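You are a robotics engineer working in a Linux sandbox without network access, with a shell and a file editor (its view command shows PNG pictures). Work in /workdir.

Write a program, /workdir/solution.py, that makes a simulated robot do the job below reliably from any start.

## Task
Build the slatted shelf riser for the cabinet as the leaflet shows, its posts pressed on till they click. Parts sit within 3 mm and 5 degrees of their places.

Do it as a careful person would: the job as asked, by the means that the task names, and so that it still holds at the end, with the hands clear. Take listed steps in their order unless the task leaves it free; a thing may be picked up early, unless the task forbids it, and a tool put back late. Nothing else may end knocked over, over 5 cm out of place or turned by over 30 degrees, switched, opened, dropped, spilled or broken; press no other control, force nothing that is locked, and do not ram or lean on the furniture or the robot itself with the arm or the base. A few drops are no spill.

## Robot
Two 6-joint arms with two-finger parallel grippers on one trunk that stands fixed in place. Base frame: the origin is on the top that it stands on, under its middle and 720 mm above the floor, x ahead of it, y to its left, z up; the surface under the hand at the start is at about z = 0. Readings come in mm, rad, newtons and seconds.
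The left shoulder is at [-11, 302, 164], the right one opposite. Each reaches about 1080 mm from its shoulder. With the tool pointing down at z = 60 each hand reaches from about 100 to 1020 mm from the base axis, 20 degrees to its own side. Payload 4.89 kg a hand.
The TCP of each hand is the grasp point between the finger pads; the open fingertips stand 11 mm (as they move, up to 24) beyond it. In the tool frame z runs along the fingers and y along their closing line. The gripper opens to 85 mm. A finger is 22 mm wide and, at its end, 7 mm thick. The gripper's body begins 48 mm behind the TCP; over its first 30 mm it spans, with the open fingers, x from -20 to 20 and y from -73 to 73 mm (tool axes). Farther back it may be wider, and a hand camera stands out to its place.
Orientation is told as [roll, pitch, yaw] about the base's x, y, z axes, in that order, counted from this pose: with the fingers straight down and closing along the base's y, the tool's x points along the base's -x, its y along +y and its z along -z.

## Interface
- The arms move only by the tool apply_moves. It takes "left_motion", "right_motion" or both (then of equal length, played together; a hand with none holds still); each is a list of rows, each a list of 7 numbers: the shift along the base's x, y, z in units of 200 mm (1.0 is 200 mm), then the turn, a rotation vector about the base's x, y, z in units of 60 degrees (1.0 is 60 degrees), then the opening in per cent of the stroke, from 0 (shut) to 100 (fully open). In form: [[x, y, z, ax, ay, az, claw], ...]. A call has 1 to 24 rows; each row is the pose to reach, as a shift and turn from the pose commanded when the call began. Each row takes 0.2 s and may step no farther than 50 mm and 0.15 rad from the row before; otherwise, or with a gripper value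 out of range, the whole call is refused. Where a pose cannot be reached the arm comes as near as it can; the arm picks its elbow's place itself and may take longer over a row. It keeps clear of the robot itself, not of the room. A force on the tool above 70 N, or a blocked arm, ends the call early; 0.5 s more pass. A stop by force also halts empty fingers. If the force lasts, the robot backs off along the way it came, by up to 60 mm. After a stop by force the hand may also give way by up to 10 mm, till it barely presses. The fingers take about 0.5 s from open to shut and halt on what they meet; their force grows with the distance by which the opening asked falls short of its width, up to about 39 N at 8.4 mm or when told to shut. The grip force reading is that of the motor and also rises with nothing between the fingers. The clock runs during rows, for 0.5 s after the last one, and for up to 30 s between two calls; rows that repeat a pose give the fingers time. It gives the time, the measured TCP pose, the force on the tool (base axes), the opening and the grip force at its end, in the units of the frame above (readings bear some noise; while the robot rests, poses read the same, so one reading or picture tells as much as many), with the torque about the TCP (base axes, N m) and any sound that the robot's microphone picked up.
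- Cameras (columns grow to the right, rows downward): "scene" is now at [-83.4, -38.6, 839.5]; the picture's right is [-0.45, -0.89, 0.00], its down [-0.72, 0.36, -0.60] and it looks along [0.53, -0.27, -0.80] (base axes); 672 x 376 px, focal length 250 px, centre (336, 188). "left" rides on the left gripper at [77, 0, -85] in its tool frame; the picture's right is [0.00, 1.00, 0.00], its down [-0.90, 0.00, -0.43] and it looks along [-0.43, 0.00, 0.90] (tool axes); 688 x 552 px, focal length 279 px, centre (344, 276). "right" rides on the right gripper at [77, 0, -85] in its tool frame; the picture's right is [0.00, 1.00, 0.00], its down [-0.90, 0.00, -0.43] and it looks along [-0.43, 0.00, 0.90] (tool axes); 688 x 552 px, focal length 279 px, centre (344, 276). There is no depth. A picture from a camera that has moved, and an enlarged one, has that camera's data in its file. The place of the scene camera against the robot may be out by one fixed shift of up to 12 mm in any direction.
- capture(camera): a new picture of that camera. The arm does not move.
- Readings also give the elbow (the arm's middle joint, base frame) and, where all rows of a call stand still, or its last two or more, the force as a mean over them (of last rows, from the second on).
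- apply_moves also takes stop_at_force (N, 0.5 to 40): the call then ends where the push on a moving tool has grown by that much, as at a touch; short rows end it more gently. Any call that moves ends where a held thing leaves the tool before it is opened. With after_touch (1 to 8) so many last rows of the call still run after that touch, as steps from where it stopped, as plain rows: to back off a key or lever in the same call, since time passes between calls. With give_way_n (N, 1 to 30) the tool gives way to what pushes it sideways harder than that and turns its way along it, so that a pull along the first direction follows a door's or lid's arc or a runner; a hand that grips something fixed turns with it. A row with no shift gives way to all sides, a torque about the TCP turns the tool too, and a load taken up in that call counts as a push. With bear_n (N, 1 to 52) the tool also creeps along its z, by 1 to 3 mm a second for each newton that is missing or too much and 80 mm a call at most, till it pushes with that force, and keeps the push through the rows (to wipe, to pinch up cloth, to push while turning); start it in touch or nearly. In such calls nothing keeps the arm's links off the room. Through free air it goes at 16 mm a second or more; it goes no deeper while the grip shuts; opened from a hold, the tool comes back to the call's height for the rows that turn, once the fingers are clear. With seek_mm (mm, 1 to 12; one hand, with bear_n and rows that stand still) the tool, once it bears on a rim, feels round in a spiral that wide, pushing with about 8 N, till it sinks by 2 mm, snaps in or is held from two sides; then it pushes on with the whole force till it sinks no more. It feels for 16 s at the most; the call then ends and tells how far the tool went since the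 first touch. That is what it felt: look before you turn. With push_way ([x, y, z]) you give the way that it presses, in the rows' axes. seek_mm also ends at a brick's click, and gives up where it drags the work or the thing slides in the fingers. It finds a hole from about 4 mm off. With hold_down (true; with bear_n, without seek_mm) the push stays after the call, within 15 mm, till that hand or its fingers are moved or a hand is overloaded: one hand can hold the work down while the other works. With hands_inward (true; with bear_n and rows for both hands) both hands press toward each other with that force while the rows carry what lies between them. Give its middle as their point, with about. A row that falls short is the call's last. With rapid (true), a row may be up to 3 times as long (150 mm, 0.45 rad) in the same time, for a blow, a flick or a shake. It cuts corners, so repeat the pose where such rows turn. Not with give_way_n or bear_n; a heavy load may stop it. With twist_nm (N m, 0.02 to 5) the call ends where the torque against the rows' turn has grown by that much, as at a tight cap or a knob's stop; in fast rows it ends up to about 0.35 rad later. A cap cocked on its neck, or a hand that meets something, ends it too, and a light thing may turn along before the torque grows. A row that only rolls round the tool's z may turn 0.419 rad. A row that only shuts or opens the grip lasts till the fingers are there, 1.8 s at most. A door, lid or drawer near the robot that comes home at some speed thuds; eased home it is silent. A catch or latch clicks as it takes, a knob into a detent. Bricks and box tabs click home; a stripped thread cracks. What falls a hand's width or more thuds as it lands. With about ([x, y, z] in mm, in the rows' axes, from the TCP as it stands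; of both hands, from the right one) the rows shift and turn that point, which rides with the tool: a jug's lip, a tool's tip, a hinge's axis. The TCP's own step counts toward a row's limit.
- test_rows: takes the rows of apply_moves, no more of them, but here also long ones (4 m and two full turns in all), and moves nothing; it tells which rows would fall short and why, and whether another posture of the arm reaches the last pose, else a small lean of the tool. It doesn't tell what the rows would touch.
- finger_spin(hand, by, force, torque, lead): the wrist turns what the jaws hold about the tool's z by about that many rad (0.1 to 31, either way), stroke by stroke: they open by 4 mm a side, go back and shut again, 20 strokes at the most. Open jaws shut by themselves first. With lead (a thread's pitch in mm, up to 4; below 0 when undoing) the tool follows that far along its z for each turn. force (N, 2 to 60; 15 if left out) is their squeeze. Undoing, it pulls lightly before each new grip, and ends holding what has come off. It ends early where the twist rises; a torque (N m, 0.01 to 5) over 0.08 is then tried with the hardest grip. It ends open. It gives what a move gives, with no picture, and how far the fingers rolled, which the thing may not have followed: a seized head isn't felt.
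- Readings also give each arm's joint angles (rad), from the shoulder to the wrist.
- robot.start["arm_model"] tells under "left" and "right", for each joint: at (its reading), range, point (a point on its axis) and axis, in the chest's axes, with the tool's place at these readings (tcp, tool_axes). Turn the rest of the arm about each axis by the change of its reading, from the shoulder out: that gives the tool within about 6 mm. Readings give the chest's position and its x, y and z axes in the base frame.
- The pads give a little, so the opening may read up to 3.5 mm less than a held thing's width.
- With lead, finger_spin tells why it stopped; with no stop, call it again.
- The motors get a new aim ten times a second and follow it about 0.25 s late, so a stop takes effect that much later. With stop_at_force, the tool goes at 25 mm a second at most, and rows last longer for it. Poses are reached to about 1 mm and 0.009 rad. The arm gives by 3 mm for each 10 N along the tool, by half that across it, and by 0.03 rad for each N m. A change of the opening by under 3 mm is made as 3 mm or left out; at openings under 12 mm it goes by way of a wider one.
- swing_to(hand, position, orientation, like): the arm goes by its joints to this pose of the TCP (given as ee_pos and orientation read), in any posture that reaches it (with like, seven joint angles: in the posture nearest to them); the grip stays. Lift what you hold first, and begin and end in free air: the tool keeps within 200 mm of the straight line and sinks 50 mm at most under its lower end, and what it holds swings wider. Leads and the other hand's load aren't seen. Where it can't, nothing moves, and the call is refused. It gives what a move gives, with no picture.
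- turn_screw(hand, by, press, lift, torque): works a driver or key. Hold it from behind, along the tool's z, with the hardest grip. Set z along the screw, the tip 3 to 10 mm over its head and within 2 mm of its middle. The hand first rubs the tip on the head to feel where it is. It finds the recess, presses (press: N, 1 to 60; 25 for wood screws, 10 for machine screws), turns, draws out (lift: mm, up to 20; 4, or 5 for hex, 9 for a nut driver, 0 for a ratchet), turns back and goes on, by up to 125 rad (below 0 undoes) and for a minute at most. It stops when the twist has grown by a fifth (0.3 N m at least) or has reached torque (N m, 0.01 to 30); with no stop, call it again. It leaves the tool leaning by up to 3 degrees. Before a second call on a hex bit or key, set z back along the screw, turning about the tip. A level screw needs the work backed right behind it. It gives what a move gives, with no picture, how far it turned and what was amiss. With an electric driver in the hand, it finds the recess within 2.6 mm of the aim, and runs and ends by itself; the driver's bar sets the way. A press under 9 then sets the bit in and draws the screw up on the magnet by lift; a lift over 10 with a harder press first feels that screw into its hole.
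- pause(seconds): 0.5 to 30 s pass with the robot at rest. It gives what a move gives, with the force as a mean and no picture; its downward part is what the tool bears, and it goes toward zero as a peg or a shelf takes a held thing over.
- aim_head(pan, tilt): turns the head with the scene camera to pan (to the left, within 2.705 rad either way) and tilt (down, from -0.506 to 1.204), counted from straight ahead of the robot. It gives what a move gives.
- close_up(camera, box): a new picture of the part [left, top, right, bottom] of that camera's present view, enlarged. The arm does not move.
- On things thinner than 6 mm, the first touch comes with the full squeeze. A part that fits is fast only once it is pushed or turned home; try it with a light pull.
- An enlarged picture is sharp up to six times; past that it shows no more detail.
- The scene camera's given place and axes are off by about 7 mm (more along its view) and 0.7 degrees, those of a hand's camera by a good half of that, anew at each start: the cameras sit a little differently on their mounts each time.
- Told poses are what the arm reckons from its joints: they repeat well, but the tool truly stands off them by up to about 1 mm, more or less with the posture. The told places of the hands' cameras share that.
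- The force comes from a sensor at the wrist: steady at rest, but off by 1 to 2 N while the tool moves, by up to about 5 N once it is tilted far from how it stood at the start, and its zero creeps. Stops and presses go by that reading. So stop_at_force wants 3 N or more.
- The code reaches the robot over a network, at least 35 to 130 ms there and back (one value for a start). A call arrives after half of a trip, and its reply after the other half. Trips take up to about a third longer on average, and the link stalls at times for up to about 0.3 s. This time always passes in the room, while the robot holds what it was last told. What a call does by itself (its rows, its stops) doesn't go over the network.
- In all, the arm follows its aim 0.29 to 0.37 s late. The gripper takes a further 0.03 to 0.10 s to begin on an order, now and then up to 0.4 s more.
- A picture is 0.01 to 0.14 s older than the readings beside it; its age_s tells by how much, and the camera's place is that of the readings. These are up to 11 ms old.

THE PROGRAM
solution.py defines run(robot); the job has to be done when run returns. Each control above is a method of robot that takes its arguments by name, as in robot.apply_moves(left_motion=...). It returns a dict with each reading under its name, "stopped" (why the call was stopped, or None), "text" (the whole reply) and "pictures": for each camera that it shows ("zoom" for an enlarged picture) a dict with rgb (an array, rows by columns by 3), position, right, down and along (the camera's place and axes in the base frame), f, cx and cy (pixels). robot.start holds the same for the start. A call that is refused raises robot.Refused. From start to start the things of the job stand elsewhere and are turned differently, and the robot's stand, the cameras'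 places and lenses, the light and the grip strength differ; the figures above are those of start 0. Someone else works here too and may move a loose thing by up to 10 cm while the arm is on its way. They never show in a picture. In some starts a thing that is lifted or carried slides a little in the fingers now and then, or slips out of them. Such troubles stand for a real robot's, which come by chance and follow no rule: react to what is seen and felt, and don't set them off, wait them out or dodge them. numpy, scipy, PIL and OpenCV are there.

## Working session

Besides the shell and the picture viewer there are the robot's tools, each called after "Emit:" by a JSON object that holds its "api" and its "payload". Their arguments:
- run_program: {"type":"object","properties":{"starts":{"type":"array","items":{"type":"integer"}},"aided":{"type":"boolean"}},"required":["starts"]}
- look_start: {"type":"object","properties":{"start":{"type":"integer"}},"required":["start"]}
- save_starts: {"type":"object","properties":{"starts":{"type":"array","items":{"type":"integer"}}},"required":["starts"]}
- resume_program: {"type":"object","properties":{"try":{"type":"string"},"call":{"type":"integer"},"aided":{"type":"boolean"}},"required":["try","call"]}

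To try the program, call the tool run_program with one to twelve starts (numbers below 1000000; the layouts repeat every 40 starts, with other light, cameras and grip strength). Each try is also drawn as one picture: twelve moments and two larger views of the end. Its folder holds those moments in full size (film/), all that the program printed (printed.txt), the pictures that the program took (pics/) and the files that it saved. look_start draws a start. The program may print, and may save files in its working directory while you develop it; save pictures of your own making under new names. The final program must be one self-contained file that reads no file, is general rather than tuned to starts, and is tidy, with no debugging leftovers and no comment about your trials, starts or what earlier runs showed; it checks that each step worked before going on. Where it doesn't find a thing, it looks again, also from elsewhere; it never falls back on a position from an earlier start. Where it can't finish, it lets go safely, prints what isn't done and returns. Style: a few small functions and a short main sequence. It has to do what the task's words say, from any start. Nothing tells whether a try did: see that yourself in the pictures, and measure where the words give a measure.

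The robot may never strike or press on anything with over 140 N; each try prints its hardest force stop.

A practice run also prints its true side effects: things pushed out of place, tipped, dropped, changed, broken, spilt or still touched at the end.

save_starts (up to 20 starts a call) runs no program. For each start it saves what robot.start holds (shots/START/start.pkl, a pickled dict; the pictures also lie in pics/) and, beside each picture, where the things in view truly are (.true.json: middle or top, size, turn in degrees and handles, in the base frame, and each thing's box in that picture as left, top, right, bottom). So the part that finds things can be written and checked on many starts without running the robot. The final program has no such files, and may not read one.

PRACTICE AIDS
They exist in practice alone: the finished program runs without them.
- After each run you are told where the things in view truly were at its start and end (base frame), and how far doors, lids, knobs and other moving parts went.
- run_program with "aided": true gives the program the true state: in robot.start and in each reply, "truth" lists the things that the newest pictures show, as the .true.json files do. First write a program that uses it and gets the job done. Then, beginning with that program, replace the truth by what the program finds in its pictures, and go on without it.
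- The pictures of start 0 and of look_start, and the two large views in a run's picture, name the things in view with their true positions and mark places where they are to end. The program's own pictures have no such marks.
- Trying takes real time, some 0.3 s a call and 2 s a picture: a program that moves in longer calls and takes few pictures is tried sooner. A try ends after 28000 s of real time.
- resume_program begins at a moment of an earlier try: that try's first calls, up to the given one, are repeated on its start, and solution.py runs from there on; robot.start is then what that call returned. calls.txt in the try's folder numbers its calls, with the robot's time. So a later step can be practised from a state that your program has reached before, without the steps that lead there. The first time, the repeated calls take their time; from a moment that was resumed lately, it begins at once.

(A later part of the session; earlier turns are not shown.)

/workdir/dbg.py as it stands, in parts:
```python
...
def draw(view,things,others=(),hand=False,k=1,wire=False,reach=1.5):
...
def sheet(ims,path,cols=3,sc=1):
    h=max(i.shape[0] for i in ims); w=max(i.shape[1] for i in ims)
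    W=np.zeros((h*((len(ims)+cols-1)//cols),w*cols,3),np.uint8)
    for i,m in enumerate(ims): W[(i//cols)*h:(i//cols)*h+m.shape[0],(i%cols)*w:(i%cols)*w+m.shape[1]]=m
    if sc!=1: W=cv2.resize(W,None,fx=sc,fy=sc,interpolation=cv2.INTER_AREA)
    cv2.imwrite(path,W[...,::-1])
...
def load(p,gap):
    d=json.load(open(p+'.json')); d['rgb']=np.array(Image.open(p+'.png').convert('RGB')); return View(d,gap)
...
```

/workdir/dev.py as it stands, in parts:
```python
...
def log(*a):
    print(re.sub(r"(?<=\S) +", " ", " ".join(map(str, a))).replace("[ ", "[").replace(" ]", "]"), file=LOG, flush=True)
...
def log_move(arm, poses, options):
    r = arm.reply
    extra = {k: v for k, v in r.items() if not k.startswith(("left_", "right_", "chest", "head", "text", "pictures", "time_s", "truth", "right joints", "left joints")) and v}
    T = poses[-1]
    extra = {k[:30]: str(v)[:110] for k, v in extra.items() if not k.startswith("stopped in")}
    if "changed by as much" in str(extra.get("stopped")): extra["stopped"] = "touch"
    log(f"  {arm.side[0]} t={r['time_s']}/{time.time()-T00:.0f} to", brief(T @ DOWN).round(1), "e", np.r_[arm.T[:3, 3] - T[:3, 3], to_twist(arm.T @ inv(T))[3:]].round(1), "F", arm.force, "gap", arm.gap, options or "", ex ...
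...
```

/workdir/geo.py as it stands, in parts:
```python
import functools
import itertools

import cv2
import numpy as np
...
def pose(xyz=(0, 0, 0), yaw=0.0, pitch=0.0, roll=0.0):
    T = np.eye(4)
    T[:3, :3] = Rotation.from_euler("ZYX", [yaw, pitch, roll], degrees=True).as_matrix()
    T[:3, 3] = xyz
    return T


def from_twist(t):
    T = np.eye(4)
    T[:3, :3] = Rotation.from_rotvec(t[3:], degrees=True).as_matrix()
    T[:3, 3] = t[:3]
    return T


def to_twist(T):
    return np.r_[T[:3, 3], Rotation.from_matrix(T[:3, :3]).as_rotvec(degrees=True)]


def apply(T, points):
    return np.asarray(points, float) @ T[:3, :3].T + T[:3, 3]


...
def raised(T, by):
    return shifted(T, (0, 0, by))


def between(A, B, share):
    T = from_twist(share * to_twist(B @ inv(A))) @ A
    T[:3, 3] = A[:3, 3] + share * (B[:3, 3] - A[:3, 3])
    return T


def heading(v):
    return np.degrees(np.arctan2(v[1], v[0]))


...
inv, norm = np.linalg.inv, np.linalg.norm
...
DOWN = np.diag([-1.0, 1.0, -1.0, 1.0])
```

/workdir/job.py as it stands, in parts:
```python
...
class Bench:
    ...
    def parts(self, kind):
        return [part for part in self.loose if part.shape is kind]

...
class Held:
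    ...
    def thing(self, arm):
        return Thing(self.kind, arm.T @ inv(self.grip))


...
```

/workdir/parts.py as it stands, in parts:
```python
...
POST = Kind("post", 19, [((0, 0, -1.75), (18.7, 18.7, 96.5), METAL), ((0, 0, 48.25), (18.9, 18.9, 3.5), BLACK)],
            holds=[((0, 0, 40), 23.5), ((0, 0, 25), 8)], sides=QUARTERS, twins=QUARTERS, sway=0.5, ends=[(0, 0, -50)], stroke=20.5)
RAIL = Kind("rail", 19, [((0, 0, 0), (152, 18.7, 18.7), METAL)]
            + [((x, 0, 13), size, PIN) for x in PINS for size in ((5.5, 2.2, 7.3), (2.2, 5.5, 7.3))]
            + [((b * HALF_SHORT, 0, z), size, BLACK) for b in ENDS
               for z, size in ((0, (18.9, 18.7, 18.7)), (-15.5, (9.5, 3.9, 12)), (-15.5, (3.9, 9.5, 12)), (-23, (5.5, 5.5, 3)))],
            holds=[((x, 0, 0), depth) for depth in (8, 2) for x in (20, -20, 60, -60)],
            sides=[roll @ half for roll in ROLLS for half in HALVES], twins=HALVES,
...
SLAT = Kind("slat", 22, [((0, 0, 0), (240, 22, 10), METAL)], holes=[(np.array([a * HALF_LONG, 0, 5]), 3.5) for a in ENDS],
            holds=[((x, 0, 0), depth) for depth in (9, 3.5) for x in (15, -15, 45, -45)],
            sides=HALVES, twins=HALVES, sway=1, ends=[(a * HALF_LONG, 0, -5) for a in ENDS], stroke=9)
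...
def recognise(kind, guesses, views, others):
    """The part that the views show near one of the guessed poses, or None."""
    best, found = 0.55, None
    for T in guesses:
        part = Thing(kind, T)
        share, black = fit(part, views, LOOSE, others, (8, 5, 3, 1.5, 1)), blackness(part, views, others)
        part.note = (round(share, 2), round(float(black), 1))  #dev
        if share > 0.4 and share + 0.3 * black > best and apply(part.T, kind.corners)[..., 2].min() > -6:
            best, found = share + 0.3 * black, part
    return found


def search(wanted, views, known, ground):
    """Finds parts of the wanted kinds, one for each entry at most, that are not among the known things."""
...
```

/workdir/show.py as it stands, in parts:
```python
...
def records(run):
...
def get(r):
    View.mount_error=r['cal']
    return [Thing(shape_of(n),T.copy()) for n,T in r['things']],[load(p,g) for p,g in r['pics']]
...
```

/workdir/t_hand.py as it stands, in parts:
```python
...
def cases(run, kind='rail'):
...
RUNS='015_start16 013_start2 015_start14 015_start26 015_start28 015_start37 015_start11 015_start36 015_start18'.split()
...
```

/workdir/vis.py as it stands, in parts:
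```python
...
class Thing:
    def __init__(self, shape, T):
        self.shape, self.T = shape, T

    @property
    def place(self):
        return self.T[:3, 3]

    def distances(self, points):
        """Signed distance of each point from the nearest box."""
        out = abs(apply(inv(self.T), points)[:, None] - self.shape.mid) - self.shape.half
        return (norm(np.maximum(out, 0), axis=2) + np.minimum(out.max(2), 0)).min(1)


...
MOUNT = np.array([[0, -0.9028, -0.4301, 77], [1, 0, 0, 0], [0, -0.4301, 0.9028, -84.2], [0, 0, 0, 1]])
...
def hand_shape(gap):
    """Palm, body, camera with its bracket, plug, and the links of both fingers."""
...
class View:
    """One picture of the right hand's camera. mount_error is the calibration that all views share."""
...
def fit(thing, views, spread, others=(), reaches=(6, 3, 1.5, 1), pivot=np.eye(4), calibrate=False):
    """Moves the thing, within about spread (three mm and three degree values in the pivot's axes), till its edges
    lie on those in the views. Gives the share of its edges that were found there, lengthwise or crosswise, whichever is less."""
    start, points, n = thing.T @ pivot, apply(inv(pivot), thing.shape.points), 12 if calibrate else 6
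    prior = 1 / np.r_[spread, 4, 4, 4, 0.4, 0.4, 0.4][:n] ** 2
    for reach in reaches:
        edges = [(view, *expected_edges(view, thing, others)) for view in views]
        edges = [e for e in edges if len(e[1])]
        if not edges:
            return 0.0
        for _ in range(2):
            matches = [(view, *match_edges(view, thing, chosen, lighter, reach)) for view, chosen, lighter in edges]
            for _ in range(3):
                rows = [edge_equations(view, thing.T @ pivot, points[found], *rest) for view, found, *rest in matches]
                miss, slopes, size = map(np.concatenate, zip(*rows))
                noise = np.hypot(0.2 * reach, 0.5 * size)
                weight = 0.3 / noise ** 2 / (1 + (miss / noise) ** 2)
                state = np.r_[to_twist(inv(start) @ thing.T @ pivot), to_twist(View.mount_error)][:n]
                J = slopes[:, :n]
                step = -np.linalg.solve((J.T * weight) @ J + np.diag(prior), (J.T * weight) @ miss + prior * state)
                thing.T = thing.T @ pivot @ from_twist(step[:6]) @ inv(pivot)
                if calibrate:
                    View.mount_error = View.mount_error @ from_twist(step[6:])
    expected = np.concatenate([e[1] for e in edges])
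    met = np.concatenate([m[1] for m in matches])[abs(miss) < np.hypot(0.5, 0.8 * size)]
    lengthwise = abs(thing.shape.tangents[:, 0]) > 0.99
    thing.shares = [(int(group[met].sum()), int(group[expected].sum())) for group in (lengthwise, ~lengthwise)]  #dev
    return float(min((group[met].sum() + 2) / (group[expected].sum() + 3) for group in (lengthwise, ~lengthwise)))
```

```bash
cd /workdir && cat > t_hand3.py <<'E'
from t_hand import *
import time
kind={'rail':RAIL,'post':POST,'slat':SLAT}[sys.argv[1]]
if kind is RAIL: C=pickle.load(open('/tmp/hand_cases.pkl','rb'))
else: C=[c for r in RUNS[2:6] for c in cases(r,kind.name)[::2]]
rng=np.random.default_rng(0)
sw=kind.sway
TIGHT=((0.2+sw/4,0.4,0.4+sw/4,0.3,sw,0.3),(1.5+sw,2,1)); W=(4,0.4,6,0.3,10,0.3)
MED=(W,(4,3,2,1.5,1,1)); LONG=(W,(12,8,5,3,1.5,1))
def one(c,T,spec,turn=0):
    A=c['views'][0].tool; T=A@pose(pitch=turn)@inv(A)@T
    p=Thing(kind,T.copy()); return fit(p,c['views'],spec[0],[c['frame']],spec[1],pivot=inv(T)@A),p.T
def pick(res,h):
    best=(0,None)
    for r in res:
        if r[0]>best[0]+h: best=r
    return best
stats={}
for c in C:
    View.mount_error=c['cal']; A=c['views'][0].tool
    res=[one(c,c['start'],s) for s in (TIGHT,MED,LONG)]
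    sh,truth=pick(res,0.06)
    line=[]
    for k in range(4):
        d=np.r_[rng.uniform(-4,4),0,rng.uniform(-5,2),0,rng.uniform(-9,9),0]*(0.4 if k==0 else 1)
        T=A@from_twist(d)@inv(A)@truth
        r=[one(c,T,s) for s in (TIGHT,MED,LONG)]
        r2=[one(c,T,MED,t) for t in (-7,7)]
        b=pick(r,0.06); again=one(c,b[1],MED)
        for name,best in (('old',pick([r[0],r[2]],0.12)),('S1',b),('S2',pick(r+r2,0.06)),('S3',pick([b,again],0.0)),('S4',pick(r+r2,0.03))):
            e=norm(apply(best[1],kind.ends)-apply(truth,kind.ends),axis=1).max()
            stats.setdefault(name,[]).append(e)
            if name=='S2': line.append(f"{e:.1f}({best[0]:.2f})")
    print(c['run'],c['i'],'side' if abs(A[2,2])<0.5 else 'top ',[round(r[0],2) for r in res],' '.join(line),flush=True)
for n,e in stats.items(): e=np.array(e); print(n,(e>1.5).mean().round(2),(e>3).mean().round(2),np.median(e).round(2))
E
python3 t_hand3.py rail & python3 t_hand3.py post > /tmp/p.txt; python3 t_hand3.py slat >> /tmp/p.txt; wait; cat /tmp/p.txt
```

```text
015_start16 28 top  [0.65, 0.68, 0.65] 0.1(0.64) 1.4(0.65) 0.2(0.65) 0.9(0.71)
015_start16 36 side [0.87, 0.89, 0.89] 0.4(0.84) 0.4(0.84) 3.6(0.69) 3.1(0.74)
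015_start16 58 side [0.72, 0.75, 0.75] 0.3(0.75) 0.5(0.75) 2.1(0.76) 0.9(0.75)
013_start2 29 top  [0.74, 0.75, 0.76] 1.0(0.77) 1.7(0.78) 4.6(0.74) 2.3(0.77)
013_start2 34 side [0.75, 0.76, 0.64] 0.2(0.75) 0.2(0.76) 0.2(0.76) 0.2(0.76)
015_start14 28 top  [0.79, 0.77, 0.78] 2.5(0.74) 0.3(0.77) 0.1(0.77) 0.9(0.77)
015_start14 36 side [0.59, 0.92, 0.83] 0.2(0.90) 6.7(0.86) 0.1(0.91) 0.0(0.92)
015_start26 31 side [0.93, 0.93, 0.93] 0.0(0.93) 0.1(0.93) 0.1(0.93) 0.1(0.93)
015_start26 39 side [0.89, 0.9, 0.9] 0.2(0.87) 2.3(0.87) 0.3(0.90) 0.1(0.90)
015_start28 28 top  [0.74, 0.75, 0.77] 0.9(0.73) 0.1(0.76) 0.2(0.76) 0.1(0.77)
015_start28 36 side [0.92, 0.92, 0.92] 0.1(0.92) 0.0(0.92) 0.0(0.92) 0.2(0.92)
015_start37 28 side [0.95, 0.95, 0.94] 0.1(0.92) 0.0(0.95) 0.0(0.94) 0.0(0.95)
015_start37 36 side [0.91, 0.91, 0.91] 0.1(0.90) 0.1(0.90) 1.8(0.71) 0.1(0.91)
015_start11 28 top  [0.8, 0.8, 0.8] 0.4(0.78) 0.9(0.80) 0.1(0.80) 1.0(0.80)
015_start11 36 top  [0.86, 0.86, 0.87] 0.1(0.86) 4.4(0.83) 0.3(0.86) 0.1(0.86)
015_start36 28 top  [0.75, 0.74, 0.76] 0.1(0.74) 0.4(0.72) 0.1(0.75) 0.5(0.75)
015_start36 36 top  [0.67, 0.67, 0.66] 0.4(0.67) 0.7(0.68) 0.6(0.62) 12.0(0.63)
015_start18 34 top  [0.78, 0.8, 0.8] 0.0(0.82) 0.9(0.77) 0.1(0.80) 0.1(0.78)
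015_start18 42 top  [0.73, 0.71, 0.73] 0.1(0.73) 0.6(0.75) 2.5(0.76) 0.1(0.73)
old 0.25 0.14 0.36
S1 0.21 0.12 0.27
S2 0.17 0.08 0.21
S3 0.14 0.08 0.14
S4 0.11 0.05 0.13
015_start14 6 top  [0.86, 0.84, 0.84] 1.9(0.84) 2.4(0.84) 0.4(0.87) 1.6(0.86)
015_start14 14 top  [0.95, 0.84, 0.84] 1.5(0.97) 2.5(0.84) 2.6(0.84) 2.8(0.84)
015_start26 9 top  [0.82, 0.83, 0.83] 2.2(0.83) 1.9(0.83) 2.1(0.83) 2.1(0.83)
015_start26 17 top  [0.14, 0.17, 0.74] 0.9(0.74) 2.8(0.85) 2.5(0.74) 0.5(0.74)
015_start28 6 top  [0.86, 0.83, 0.85] 1.3(0.84) 1.7(0.83) 0.3(0.87) 0.8(0.72)
015_start28 14 top  [0.67, 0.67, 0.67] 3.1(0.67) 1.8(0.67) 4.1(0.67) 1.9(0.67)
015_start37 6 top  [0.87, 0.84, 0.84] 0.6(0.84) 2.9(0.84) 2.6(0.84) 2.9(0.84)
015_start37 14 top  [0.67, 0.67, 0.67] 0.5(0.67) 10.6(0.67) 2.0(0.67) 14.9(0.61)
old 0.75 0.16 2.02
S1 0.72 0.12 2.01
S2 0.72 0.12 2.01
S3 0.72 0.12 2.01
S4 0.72 0.12 2.01
015_start14 55 top  [0.67, 0.67, 0.67] 4.1(0.67) 13.5(0.62) 1.3(0.67) 3.9(0.67)
015_start14 69 top  [0.67, 0.67, 0.67] 1.9(0.67) 3.0(0.67) 2.0(0.67) 3.1(0.67)
015_start14 83 top  [0.67, 0.67, 0.67] 3.3(0.67) 4.6(0.67) 10.6(0.67) 4.7(0.67)
015_start26 49 top  [0.67, 0.67, 0.67] 3.2(0.67) 4.1(0.67) 5.2(0.67) 5.4(0.67)
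015_start26 63 top  [0.67, 0.67, 0.67] 2.1(0.67) 2.1(0.67) 6.7(0.67) 2.3(0.67)
015_start26 77 top  [0.67, 0.67, 0.67] 4.0(0.67) 5.6(0.67) 3.1(0.67) 2.9(0.67)
015_start28 46 top  [0.97, 0.97, 0.97] 1.0(0.97) 1.4(0.97) 1.4(0.97) 1.3(0.97)
015_start28 60 top  [0.67, 0.67, 0.67] 1.2(0.67) 13.0(0.67) 4.0(0.67) 3.4(0.67)
015_start28 74 top  [0.67, 0.67, 0.67] 3.0(0.67) 6.8(0.67) 5.3(0.67) 0.9(0.67)
015_start37 46 top  [0.67, 0.67, 0.67] 1.6(0.67) 3.8(0.67) 3.3(0.67) 3.4(0.67)
015_start37 60 top  [0.67, 0.67, 0.67] 2.7(0.67) 8.5(0.67) 11.9(0.67) 1.7(0.67)
015_start37 74 top  [0.67, 0.67, 0.67] 1.5(0.67) 2.1(0.67) 4.1(0.67) 9.8(0.61)
old 0.85 0.65 3.35
S1 0.85 0.62 3.34
S2 0.85 0.62 3.34
S3 0.83 0.6 3.28
S4 0.83 0.6 3.28
```

```bash
cd /workdir && for r in 015_start14 015_start26; do grep -v "^  [rl] " runs/$r/log.txt | awk '/===== post/{p=1} /===== rail/{p=0} /===== slat/{p=1} p' | grep  "^plan\|^in hand\|^lowered" | cut -c1-130 | head -50; done; python3 - <<'E'
from show import *
R=records('015_start14')
ims=[]
for i in (6,14,55,69):
    th,vs=get(R[i]); ims+=[draw(v,th) for v in vs]
sheet(ims,'/tmp/o.png',4,0.55)
E
```

```text
plan post 3 -5.2 grip [0. 0. 40. -90. 0. 0.] 34 pick [273. -742. 93. -3. 0. 0.] put [464. -661. 107. 1. -0. 0.]
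in hand 0.86 [(35, 35), (57, 66)] [-0.14 0.11 -0.06 -0.05 0.01 0.01]
in hand 0.84 [(30, 35), (57, 66)] [-1.56 0.16 1.84 -0.05 0.51 0.01]
lowered [0.19 1.07]
plan post 3 -5.2 grip [0. 0. 40. 0. 0. 0.] 34 pick [270. -802. 93. -3. -0. 3.] put [462. -440. 106. 1. 0. -0.]
in hand 0.67 [(0, 0), (88, 101)] [-0.09 0. -0.25 0.17 0.77 -0.02]
in hand 0.67 [(0, 0), (83, 101)] [-1.29 -0.05 1.33 0.17 1.24 -0.02]
lowered [0.61 1.01]
plan post 3 -5.2 grip [0. 0. 40. -90. 0. 0.] 34 pick [372. -747. 93. -1. 0. 0.] put [294. -663. 106. 1. 0. 0.]
in hand 0.95 [(34, 35), (66, 66)] [-0.14 0.11 0.17 -0.01 0.1 0.01]
in hand 0.84 [(30, 35), (68, 68)] [-2.01 0.1 2.72 -0.02 0.79 0.02]
lowered [0.69 1.4]
plan post 3 -5.2 grip [0. 0. 40. -90. 0. 0.] 34 pick [370. -807. 93. -2. -0. -0.] put [291. -442. 106. 1. -0. -0.]
in hand 0.95 [(34, 35), (66, 66)] [-0.12 0.34 0.14 -0.09 0.16 0.03]
in hand 0.84 [(30, 35), (68, 68)] [-1.79 0.3 2.38 -0.11 0.8 0.03]
lowered [0.3 1.24]
plan slat 3 -4.8 grip [-15. 0. 14. 180. 0. 0.] 37 pick [351. -348. 33. -4. 0. 1.] put [458. -565. 155. -89. -0. -0.]
in hand 0.67 [(40, 42), (0, 0)] [-0. 0.18 0.19 -0.02 -0. -0.06]
in hand 0.67 [(40, 42), (0, 0)] [0. 0.17 0.77 -0.02 0.35 -0.05]
lowered [0.64 0.29]
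in hand 0.67 [(40, 42), (0, 0)] [0. 0.04 0.2 -0. 0.23 -0.02]
in hand 0.67 [(42, 44), (0, 0)] [0.01 0.06 1.02 -0.01 0.77 -0.03]
plan slat 3 -2.8 grip [-15. 0. 20. 180. 0. 0.] 37 pick [354. -301. 38. -4. 0. 1.] put [418. -566. 160. -89. 0. -0.]
in hand 0.67 [(35, 44), (0, 0)] [0. 0.18 0.6 -0.03 -1.4 -0.04]
in hand 0.67 [(36, 44), (0, 0)] [0. 0.19 2.26 -0.03 -1.11 -0.03]
lowered [0.39 1.51]
in hand 0.67 [(39, 44), (0, 0)] [-0.01 -0.01 0.45 0. -0.36 0.01]
in hand 0.67 [(40, 44), (0, 0)] [-0.02 0. 1.75 -0. 0.17 0.02]
plan slat 3 -2.8 grip [-15. 0. 20. 180. 0. 0.] 37 pick [358. -254. 38. -4. 0. 1.] put [378. -566. 160. -89. -0. -0.]
in hand 0.67 [(38, 44), (0, 0)] [0. 0.25 0.1 -0.04 0.07 -0.04]
in hand 0.67 [(38, 44), (0, 0)] [0. 0.25 0.47 -0.04 0.3 -0.04]
lowered [0.85 0.04]
in hand 0.67 [(41, 44), (0, 0)] [0. 0. 0.12 -0. 0.15 -0.01]
in hand 0.67 [(41, 44), (0, 0)] [0. -0. 0.6 0. 0.48 -0.01]
plan slat 3 -2.8 grip [-15. 0. 20. 180. 0. 0.] 37 pick [361. -207. 38. -4. -0. 2.] put [338. -567. 161. -89. -0. -0.]
in hand 0.67 [(41, 44), (0, 0)] [-0. 0.23 0.17 -0.04 -0.04 -0.07]
in hand 0.67 [(40, 44), (0, 0)] [0. 0.24 0.55 -0.04 0.15 -0.08]
lowered [0.45 0.02]
in hand 0.67 [(43, 44), (0, 0)] [0. 0.03 0.07 -0. 0.06 -0.02]
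in hand 0.67 [(43, 44), (0, 0)] [0. 0.02 0.38 -0. 0.25 -0.02]
plan slat 3 -2.8 grip [-15. 0. 20. 180. 0. 0.] 37 pick [364. -161. 39. -4. 0. 2.] put [298. -568. 160. -89. -0. -0.]
in hand 0.67 [(43, 44), (0, 0)] [0. 0.26 0.26 -0.04 -0.2 -0.04]
in hand 0.67 [(44, 44), (0, 0)] [-0. 0.24 1.08 -0.04 0.2 -0.03]
lowered [0.72 0.32]
in hand 0.67 [(41, 44), (0, 0)] [-0. 0. 0.04 -0. 0.05 -0.01]
in hand 0.67 [(41, 44), (0, 0)] [-0. -0. 0.21 0. 0.16 -0.]
plan post 3 -5.2 grip [0. 0. 40. -90. 0. 0.] 34 pick [266. -644. 93. 3. -0. 0.] put [485. -561. 107. 7. -0. -0.]
in hand 0.82 [(33, 35), (53, 64)] [0.03 0. 0.37 0.03 -0.07 0.01]
in hand 0.83 [(30, 35), (57, 68)] [-1.59 0.03 2.56 -0.02 0.53 0.01]
lowered [0.49 1.06]
plan post 3 -5.1 grip [0. 0. 40. 0. 0. 0.] 34 pick [263. -694. 94. 20. 0. -6.] put [458. -342. 106. 7. 0. 0.]
in hand 0.67 [(0, 0), (99, 101)] [0.08 0.13 0.61 -0.03 -0.14 0.01]
in hand 0.67 [(0, 0), (94, 101)] [-1.33 0.1 2.53 -0.06 0.39 0.02]
lowered [0.37 0.79]
plan post 3 -5.2 grip [0. 0. 40. -90. 0. 0.] 34 pick [365. -642. 93. 2. 0. -0.] put [316. -583. 107. 7. 0. -0.]
in hand 0.18 [(5, 35), (66, 66)] [-0.18 0.04 0.51 -0.16 -0.83 -0.]
in hand 0.74 [(30, 40), (86, 86)] [-1.52 0.01 21.35 -0.27 0.26 -0.01]
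lowered [0.54 -0.61]
plan post 3 -5.2 grip [0. 0. 40. 0. 0. 0.] 34 pick [367. -702. 93. 1. 0. 0.] put [289. -363. 106. 7. -0. 0.]
in hand 0.67 [(0, 0), (97, 101)] [-0.1 0.11 0.33 0. 0.02 -0.01]
in hand 0.67 [(0, 0), (97, 103)] [-2.11 -0.01 3.03 -0.06 0.78 -0.03]
lowered [0.58 0.74]
plan slat 3 -4.9 grip [15. 0. 14. 0. 0. 0.] 37 pick [344. -245. 33. 2. 0. 1.] put [468. -467. 155. -83. -0. -0.]
in hand 0.67 [(40, 42), (0, 0)] [0. 0.08 0.35 -0.01 -0.15 0.2]
in hand 0.67 [(42, 44), (0, 0)] [-0. 0.03 1.65 -0. 0.73 0.24]
lowered [0.2 0.36]
in hand 0.67 [(40, 42), (0, 0)] [-0. -0.03 0.17 0. 0.16 -0.07]
in hand 0.67 [(43, 44), (0, 0)] [0.02 -0.05 0.77 0.01 0.61 -0.06]
plan slat 3 -2.9 grip [15. 0. 20. 0. 0. 0.] 37 pick [342. -198. 39. 2. 0. 1.] put [428. -472. 160. -83. -0. 0.]
in hand 0.67 [(43, 44), (0, 0)] [0. 0.06 0.27 -0.01 -0.15 0.04]
in hand 0.67 [(44, 46), (0, 0)] [0. 0.06 0.93 -0.01 0.22 0.03]
lowered [0.3 0.24]
in hand 0.67 [(44, 44), (0, 0)] [-0. -0.02 0.19 0. 0.12 -0.03]
in hand 0.67 [(45, 46), (0, 0)] [0. -0.02 0.99 0. 0.74 -0.02]
plan slat 3 -2.9 grip [15. 0. 20. 0. 0. 0.] 37 pick [341. -151. 39. 2. 0. 1.] put [389. -477. 160. -83. -0. -0.]
in hand 0.67 [(41, 44), (0, 0)] [0. 0.08 0.28 -0.01 -0.18 -0.02]
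in hand 0.67 [(45, 46), (0, 0)] [-0. 0.08 1.2 -0.01 0.36 -0.02]
lowered [0.76 0.16]
in hand 0.67 [(43, 44), (0, 0)] [-0. -0.01 0.25 0. 0.06 -0.03]
in hand 0.67 [(44, 46), (0, 0)] [-0. 0. 1.06 -0. 0.58 -0.04]
plan slat 3 -2.9 grip [15. 0. 20. 0. 0. 0.] 37 pick [339. -104. 38. 2. 0. 2.] put [349. -482. 160. -83. -0. 0.]
in hand 0.67 [(36, 44), (0, 0)] [0. -0.33 -0.19 0.05 0.75 -0.37]
in hand 0.67 [(40, 44), (0, 0)] [-0. 0.03 3.35 -0. -1.9 -0.07]
lowered [0.22 3.65]
in hand 0.67 [(40, 44), (0, 0)] [0.01 0.31 0.87 -0.05 -1.24 0.23]
in hand 0.67 [(43, 46), (0, 0)] [0.24 0.34 3.35 -0.05 -0.13 0.22]
plan slat 3 -2.9 grip [15. 0. 20. 0. 0. 0.] 37 pick [338. -57. 39. 2. 0. 1.] put [309. -487. 161. -83. -0. -0.]
in hand 0.67 [(43, 44), (0, 0)] [0. 0.08 0.09 -0.01 0. -0.11]
in hand 0.67 [(42, 44), (0, 0)] [-0. 0.07 0.3 -0.01 0.14 -0.1]
lowered [0.22 0.58]
in hand 0.67 [(41, 44), (0, 0)] [-0. -0.02 0.03 0. 0.05 -0.02]
in hand 0.67 [(41, 44), (0, 0)] [-0. -0.02 0.1 0. 0.1 -0.02]
```

View /tmp/o.png

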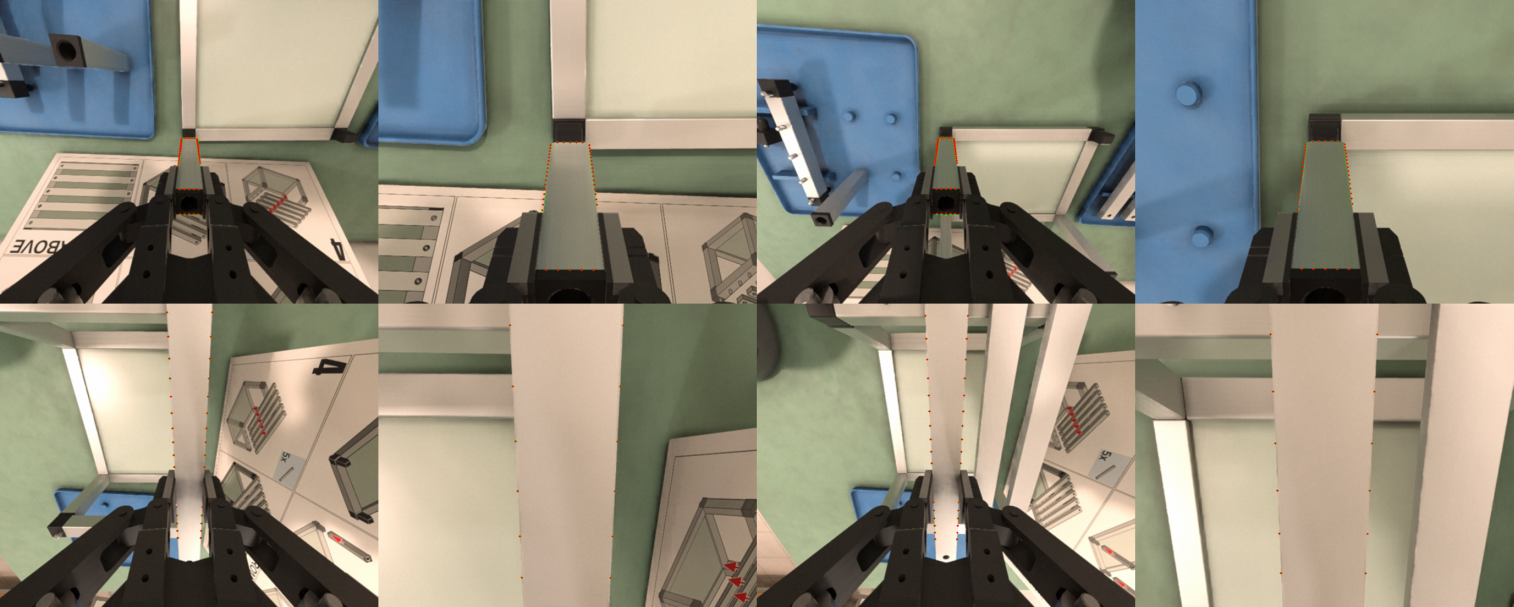

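```bash
cd /workdir && python3 - <<'E'
s=open('vis.py').read()
s=s.replace("lengthwise = abs(thing.shape.tangents[:, 0]) > 0.99","lengthwise = abs(thing.shape.tangents[:, np.ptp(thing.shape.points, axis=0).argmax()]) > 0.99")
open('vis.py','w').write(s)
s=open('geo.py').read()
s=s.replace("import functools\nimport itertools\n","import functools\nimport itertools\nfrom contextlib import suppress\n")
open('geo.py','w').write(s)
E
cat > arm.py <<'E'
from parts import *

# ---------------------------------------------------------------- moving an arm

TRAVEL_HEIGHT, CLEAR_HEIGHT = 245, 165  # under way, for the TCP and for the lowest point of hand and load
WRIST_LENGTH, WRIST_OFFSET = 242, 134  # from the wrist's middle to the TCP and to the upper arm's plane
IMAGE, FOCAL = np.array([688, 552]), 279


class Failed(Exception):
    """A step did not work."""


class OutOfReach(Failed):
    """The arm cannot get there, and has not tried."""


class Held:
    """A part in the hand: its kind, where it was taken from, and the tool's pose on it."""

    def __init__(self, part, grip):
        self.kind, self.home, self.grip = part.shape, part.T, grip

    def at(self, tool):
        return Thing(self.kind, tool @ inv(self.grip))


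def steps(poses, step):
    """The way through the poses, cut into steps of so many mm and 7.4 degrees at most."""
    path = [poses[0]]
    for start, end in zip(poses, poses[1:]):
        n = int(max(norm(end[:3, 3] - start[:3, 3]) / step, norm(to_twist(end @ inv(start))[3:]) / 7.4)) + 1
        path += [between(start, end, (k + 1) / n) for k in range(n)]
    return path


def aloft(T, held):
    """The pose, raised so far that the hand and its load pass over everything on the bench."""
    things = [Thing(hand_shape(85), T)] + ([held.at(T)] if held else [])
    return raised(T, max(0, TRAVEL_HEIGHT - T[2, 3], CLEAR_HEIGHT - min(thing.lowest for thing in things)))


class Arm:
    def __init__(self, robot, side):
        self.robot, self.side, self.opening, self.bias, self.held = robot, side, 85.0, np.zeros(3), None
        self.base = np.array([*robot.start["arm_model"][side]["point"][0][:2], 0])
        self.clicks = self.jolts = 0
        self.read(robot.start)

    def read(self, reply):
        get = lambda name: np.array(reply[f"{self.side}_{name}"])
        self.T = pose(get("ee_pos") + self.bias, *np.degrees(get("orientation"))[::-1]) @ DOWN
        self.gap, self.force = float(get("finger_gap")), get("contact_force")
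        self.clicks += any(word in str(reply.get("heard")) for word in ("snap", "click"))
        self.jolts += any(word in str(reply["stopped"]) for word in ("its limit", "blocked"))
        self.reply = reply  #dev

    def radius(self, point):
        return norm((point - self.base)[..., :2], axis=-1)

    def posture(self, T):
        """What a pose asks of the joints: the pan, the wrist's reach and height, and its lean, tilt and spin."""
        wrist = T @ pose((0, 0, -WRIST_LENGTH)) @ DOWN
        aside = np.arcsin(WRIST_OFFSET / max(self.radius(wrist[:3, 3]), WRIST_OFFSET))
        pan = heading(wrist[:3, 3] - self.base) - np.degrees(aside)
        local = inv(pose(self.base, pan)) @ wrist
        return np.r_[pan, local[0, 3], local[2, 3], Rotation.from_matrix(local[:3, :3]).as_euler("YXZ", degrees=True)]

    def wrist(self, pan, reach, height, lean, tilt=0, spin=0):
        return pose(self.base, pan) @ pose((reach, WRIST_OFFSET, height), 0, lean, tilt) @ pose(yaw=spin)

    def allows(self, T):
        """Whether the pose keeps the wrist off the shoulder, off its stops, and from lying straight."""
        _, reach, _, lean, tilt, spin = self.posture(T)
        return reach > 125 and -70 < lean < 120 and abs(tilt) < 70 and abs(spin) < 172

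    def housings(self, T):
        """Middles of the two wrist housings, the forearm's end and the shoulder housing when the tool is at T."""
        posture = self.posture(T)
        shoulder = apply(pose(self.base, posture[0]), [(0, 165, 163)])
        return np.r_[apply(self.wrist(*posture[:4]), [(0, 0, 0), (-100, 0, 0), (-100, -127, 0)]), shoulder]

    def route(self, start, goal, held=None):
        """Up, across with all joints turning evenly, and down."""
        first, last = (self.posture(aloft(T, held)) for T in (start, goal))
        count = 2 + int((abs(last - first) / (20, 300, 300, 30, 30, 45)).max())
        tools = [self.wrist(*posture) @ DOWN @ pose((0, 0, WRIST_LENGTH)) for posture in np.linspace(first, last, count)]
        return [aloft(T, held) for T in tools] + [goal]

    def motion(self, origin, poses):
        turns = [to_twist(T @ inv(origin))[3:] / 60 for T in poses]
        rows = [[*(T[:3, 3] - origin[:3, 3]) / 200, *turn, self.opening / 0.85] for T, turn in zip(poses, turns)]
        return {f"{self.side}_motion": np.round(rows, 6).tolist()}

    def reaches(self, poses):
        try:
            return "short" not in self.robot.test_rows(**self.motion(self.T, poses))["text"]
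        except self.robot.Refused:
            log("REFUSED", __import__("sys").exc_info()[1])  #dev
            return False

    def move(self, *poses, step=44, **options):
        """Goes through the poses, step mm a row at most. False if it was stopped or fell short."""
        path = steps([self.T, *poses], step)
        path += [path[-1]] * (1 + (step > 20))
        for k in range(0, len(path) - 1, 24):
            rows = path[k + 1:k + 25]
            reply = self.robot.apply_moves(**self.motion(path[k], rows), **options)
            self.read(reply)
            if reply["stopped"] or norm(self.T[:3, 3] - rows[-1][:3, 3]) > 20:
                log_move(self, poses, options)  #dev
                return False
        log_move(self, poses, options)  #dev
        return True

    def go(self, *poses, **options):
        if not self.move(*poses, **options):
            raise Failed("the hand did not get where it was sent")

    def travel(self, goal):
        route = self.route(self.T, goal, self.held)
        if not self.reaches(route):
            raise OutOfReach("the hand cannot get where it is needed")
        self.go(*route)

    def set_fingers(self, opening):
        self.opening = opening
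        self.move(self.T)

    def look(self, at=None, zoom=1):
        if at is None:
            picture = self.robot.capture(camera=self.side)["pictures"][self.side]
        else:
            local = apply(inv(self.T @ MOUNT @ View.mount_error), at)
            size = (IMAGE / zoom).astype(int)
            corner = np.clip(IMAGE / 2 + FOCAL * local[:2] / local[2] - size / 2, 0, IMAGE - size).astype(int)
            picture = self.robot.close_up(camera=self.side, box=[*corner.tolist(), *(corner + size).tolist()])["pictures"]["zoom"]
        view = View(picture, self.gap)
        self.bias += 0.3 * (view.tool[:3, 3] - self.T[:3, 3])
        self.T = view.tool
        return view
E
python3 - <<'E'
s=open('/workdir/vis.py').read()
s=s.replace('''    def distances(self, points):''','''    @property
    def lowest(self):
        return apply(self.T, self.shape.corners)[..., 2].min()

    def distances(self, points):''')
open('/workdir/vis.py','w').write(s)
s=open('/workdir/parts.py').read()
s=s.replace("apply(part.T, kind.corners)[..., 2].min() > -6","part.lowest > -6")
open('/workdir/parts.py','w').write(s)
E
cd /workdir; grep -h "^  r .*heard\|^  r .*stopped" runs/015_start*/log.txt | sed 's/.*gap [0-9.]* //' | cut -c1-150 | sed 's/[0-9]\+/N/g' | sort | uniq -c | sort -rn | head -20
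echo; grep -h "^  r " runs/015_start{11,14,18,26,28,36,37}/log.txt | grep -v stop_at | python3 -c "
import sys,re,numpy as np
E=[np.linalg.norm(np.array(re.search(r' e \[([^\]]*)\]',l).group(1).split(),float)[:3]) for l in sys.stdin]; print(np.sort(E)[-12:])"
```

```text
     98 {'stop_at_force': N} {'stopped': 'touch'}
     32 {'heard': 'snap'}
      8 {'stopped': 'stopped in row N (right hand): the force on the tool passed its limit at N N (the readings are from after th', 'hardest press of base, 
      5 {'stopped': 'stopped in row N (right hand): the force on the tool passed its limit at N N (the readings are from after th', 'right hand out of reach
      1 {'stopped': 'stopped in row N (right hand): the arm was blocked (forearm on something outside); the commanded pose is now t', 'right hand out of reach

[ 7.40337761  7.60263112  7.60854782  7.70129859  7.80256368  8.20243866
  8.8         9.60104161  9.80459076  9.90252493 10.20637056 10.50238068]
```

```bash
cd /workdir && for r in runs/015_start* runs/013_start{2,7,22}; do echo "== $r"; grep -v "^  [rl] " $r/log.txt | awk '/===== /{exit} {print}' | grep -v "^loose\|^fixed\|^mount" | cut -c1-110; done
```

```text
== runs/015_start11
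frame 0.84 [341.67 -533.37 -0.04 171.92 -0. -0.]
frame 0.8 [338.25 -529.95 -0.04 172.4 0. 0.]
frame 0.82 [338.23 -529.73 0.12 171.92 0.01 -0.]
slide: radius 181.0 margin 23.0 -> 235.0 10.0 0.0 [48. -44. 0.]
frame 0.78 [384.65 -574.76 0.17 172.26 0.01 -0.]
slide: radius 233.0 margin 12.0 -> 235.0 12.0 0.0 [0. -8. 0.]
== runs/015_start14
frame 0.86 [338.71 -550.21 -0.01 89.99 0. -0.]
frame 0.85 [339.99 -550.37 -0.01 89.87 -0. -0.]
frame 0.86 [340. -550.43 -0.07 89.99 -0. -0.]
slide: radius 196.0 margin 34.0 -> 235.0 35.0 0.0 [40. 0. 0.]
frame 0.82 [377.46 -551.52 0.12 90.7 -0. -0.]
slide: radius 232.0 margin 33.0 -> 236.0 32.0 0.0 [4. 0. 0.]
== runs/015_start16
frame 0.81 [330.11 -498.98 0.03 87.2 -0.01 -0.]
frame 0.75 [336.49 -497.05 0.03 87.66 -0.01 0.]
frame 0.77 [336.48 -496.88 0.11 87.18 -0.01 -0.01]
slide: radius 191.0 margin 24.0 -> 235.0 21.0 0.0 [40. -20. 0.]
frame 0.78 [375.04 -517.91 0.38 87.7 0. -0.01]
slide: radius 235.0 margin 20.0 -> 238.0 21.0 0.0 [4. 0. 0.]
== runs/015_start18
frame 0.82 [305.06 -475.9 0. 8.93 -0. 0.01]
frame 0.81 [304.83 -471.99 0. 9.04 -0. 0.]
frame 0.81 [304.8 -471.88 0.12 8.91 -0.01 -0.]
slide: radius 123.0 margin 24.0 -> 209.0 8.0 80.0 [52. -20. 0.]
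frame 0.81 [304.81 -455.5 0.23 24.29 -0.01 -0.]
slide: radius 109.0 margin 9.0 -> 209.0 9.0 65.0 [52. -36. 0.]
frame 0.73 [305.6 -454.02 0.25 25.6 -0.01 0.]
slide: radius 109.0 margin 7.0 -> 210.0 8.0 65.0 [52. -36. 0.]
frame 0.76 [306.83 -452.49 0.29 27.07 -0.01 0.]
slide: radius 110.0 margin 5.0 -> 208.0 8.0 65.0 [48. -36. 0.]
frame 0.77 [308.62 -447.6 0.44 30.39 -0.01 -0.]
slide: radius 110.0 margin 2.0 -> 208.0 10.0 60.0 [48. -40. 0.]
frame 0.72 [310.62 -462.91 0.31 54.24 -0.01 -0.]
slide: radius 143.0 margin 4.0 -> 207.0 10.0 35.0 [44. -28. 0.]
frame 0.7 [312.53 -462.05 0.29 78.35 -0.01 -0.01]
slide: radius 156.0 margin 16.0 -> 209.0 7.0 10.0 [44. -32. 0.]
frame 0.75 [356.19 -494.24 0.39 88.29 -0. -0.01]
slide: radius 209.0 margin 7.0 -> 209.0 7.0 0.0 [0. 0. 0.]
== runs/015_start26
frame 0.79 [324.12 -449.81 0.04 97.51 -0.01 -0.]
frame 0.81 [331.06 -449.02 0.03 97.15 -0. 0.]
frame 0.8 [331.03 -449.13 0.08 97.5 -0.01 -0.]
slide: radius 177.0 margin 28.0 -> 236.0 26.0 0.0 [60. 0. 0.]
FAILED the fingers did not shut on the frame
frame 0.01 [334.2 -455.64 -0.11 96.84 -0. -0.]
frame 0.82 [264.69 -444.88 0.17 96.64 0. 0.01]
slide: radius 111.0 margin 33.0 -> 235.0 17.0 0.0 [124. -16. 0.]
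frame 0.74 [386.58 -462.51 0.01 97.29 0.01 -0.]
slide: radius 234.0 margin 14.0 -> 238.0 14.0 0.0 [4. 0. 0.]
== runs/015_start28
frame 0.76 [332.09 -450.73 0.02 89.22 -0. -0.]
frame 0.79 [338.15 -448.98 0.02 89.37 0. -0.]
frame 0.77 [338.14 -448.93 -0.01 89.22 -0. -0.]
slide: radius 180.0 margin 26.0 -> 236.0 21.0 0.0 [56. 0. 0.]
frame 0.78 [391.85 -450.14 0.18 89.95 0. -0.01]
slide: radius 234.0 margin 21.0 -> 238.0 17.0 0.0 [4. 0. 0.]
== runs/015_start36
frame 0.71 [362.16 -390.25 0.02 -1.63 -0. 0.01]
frame 0.79 [360. -393.88 0.02 -1.31 -0. -0.]
frame 0.77 [359.94 -393.74 0.28 -1.63 -0.02 0.]
slide: radius 195.0 margin 29.0 -> 230.0 11.0 0.0 [24. -36. 0.]
frame 0.77 [384.52 -430.22 0.17 -1.79 -0. 0.]
slide: radius 231.0 margin 10.0 -> 231.0 10.0 0.0 [0. 0. 0.]
== runs/015_start37
frame 0.78 [338.5 -452.37 0.03 90.03 -0.01 -0.]
frame 0.83 [340.28 -451.23 0.02 90.11 0. -0.01]
frame 0.8 [340.33 -451.16 -0.08 90. -0.01 0.]
slide: radius 183.0 margin 21.0 -> 236.0 23.0 0.0 [52. -8. 0.]
frame 0.83 [390.52 -460.66 0.13 90.52 0. -0.]
slide: radius 234.0 margin 22.0 -> 238.0 22.0 0.0 [4. 0. 0.]
== runs/013_start2
frame 0.79 [355.66 -465.24 -0.03 171.81 0. -0.]
frame 0.76 [356.75 -461.97 -0.03 172.01 0.01 -0.01]
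frame 0.76 [356.75 -461.97 -0.03 172.01 0.01 -0.01]
slide: radius 208.0 margin 27.0 -> 234.0 9.0 10.0 [32. 52. 0.]
frame 0.77 [385.73 -413.76 -0.06 -175.86 0.01 -0.]
slide: radius 225.0 margin 10.0 -> 232.0 10.0 0.0 [0. 16. 0.]
frame 0.74 [383.59 -401.44 0.15 -174.37 0. 0.]
slide: radius 225.0 margin 10.0 -> 233.0 9.0 -5.0 [4. -16. 0.]
== runs/013_start7
frame 0.74 [237.98 -400.3 0.01 94.47 0. 0.]
frame 0.82 [237.22 -399.81 0. 94.27 0.01 -0.02]
frame 0.82 [237.22 -399.8 0. 94.27 0.01 -0.02]
slide: radius 79.0 margin 7.0 -> 163.0 9.0 -5.0 [80. 20. 0.]
frame 0.71 [242.61 -397.63 -0.21 93.51 0. -0.01]
slide: radius 84.0 margin 13.0 -> 165.0 7.0 -5.0 [76. 20. 0.]
frame 0.16 [315.17 -380.83 -0.06 89.48 0. 0.]
frame 0.75 [301.69 -391.72 0.17 96.77 0.01 -0.01]
slide: radius 143.0 margin 10.0 -> 159.0 9.0 -10.0 [12. 8. 0.]
frame 0.73 [302.55 -392.37 0.04 91.88 0.01 -0.01]
slide: radius 145.0 margin 19.0 -> 160.0 8.0 -5.0 [12. 8. 0.]
frame 0.71 [306.36 -390.75 0.02 90.58 0. -0.01]
slide: radius 149.0 margin 17.0 -> 160.0 9.0 0.0 [8. 12. 0.]
frame 0.76 [312.94 -379.34 0.14 90.33 0.01 -0.01]
slide: radius 158.0 margin 11.0 -> 163.0 7.0 0.0 [4. 4. 0.]
== runs/013_start22
frame 0.69 [331.27 -445.59 -0.02 87.93 -0. -0.]
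frame 0.81 [331.78 -445.89 -0.01 88. -0.01 -0.]
frame 0.81 [331.77 -445.89 -0.01 88. -0.01 -0.]
slide: radius 173.0 margin 30.0 -> 235.0 19.0 0.0 [60. -16. 0.]
frame 0.12 [393.57 -462.47 0.01 85.66 -0. -0.]
frame 0.15 [600.41 -441.36 0. 105.44 -0. -0.]
frame 0.08 [336.25 -261.29 0.04 71.86 -0. -0.]
FAILED the frame is not in sight
frame 0.07 [393.39 -466.05 0.01 85.53 0. -0.]
frame 0.68 [243.21 -431.92 -0.48 85.81 -0.01 0.]
slide: radius 84.0 margin 14.0 -> 236.0 13.0 0.0 [152. 0. 0.]
frame 0.69 [253.04 -431.17 -0.4 85.59 -0. -0.]
slide: radius 93.0 margin 18.0 -> 235.0 17.0 0.0 [140. -28. 0.]
frame 0.74 [388.14 -459.89 -0.12 86.58 -0. -0.01]
slide: radius 231.0 margin 19.0 -> 235.0 15.0 0.0 [4. -4. 0.]
```

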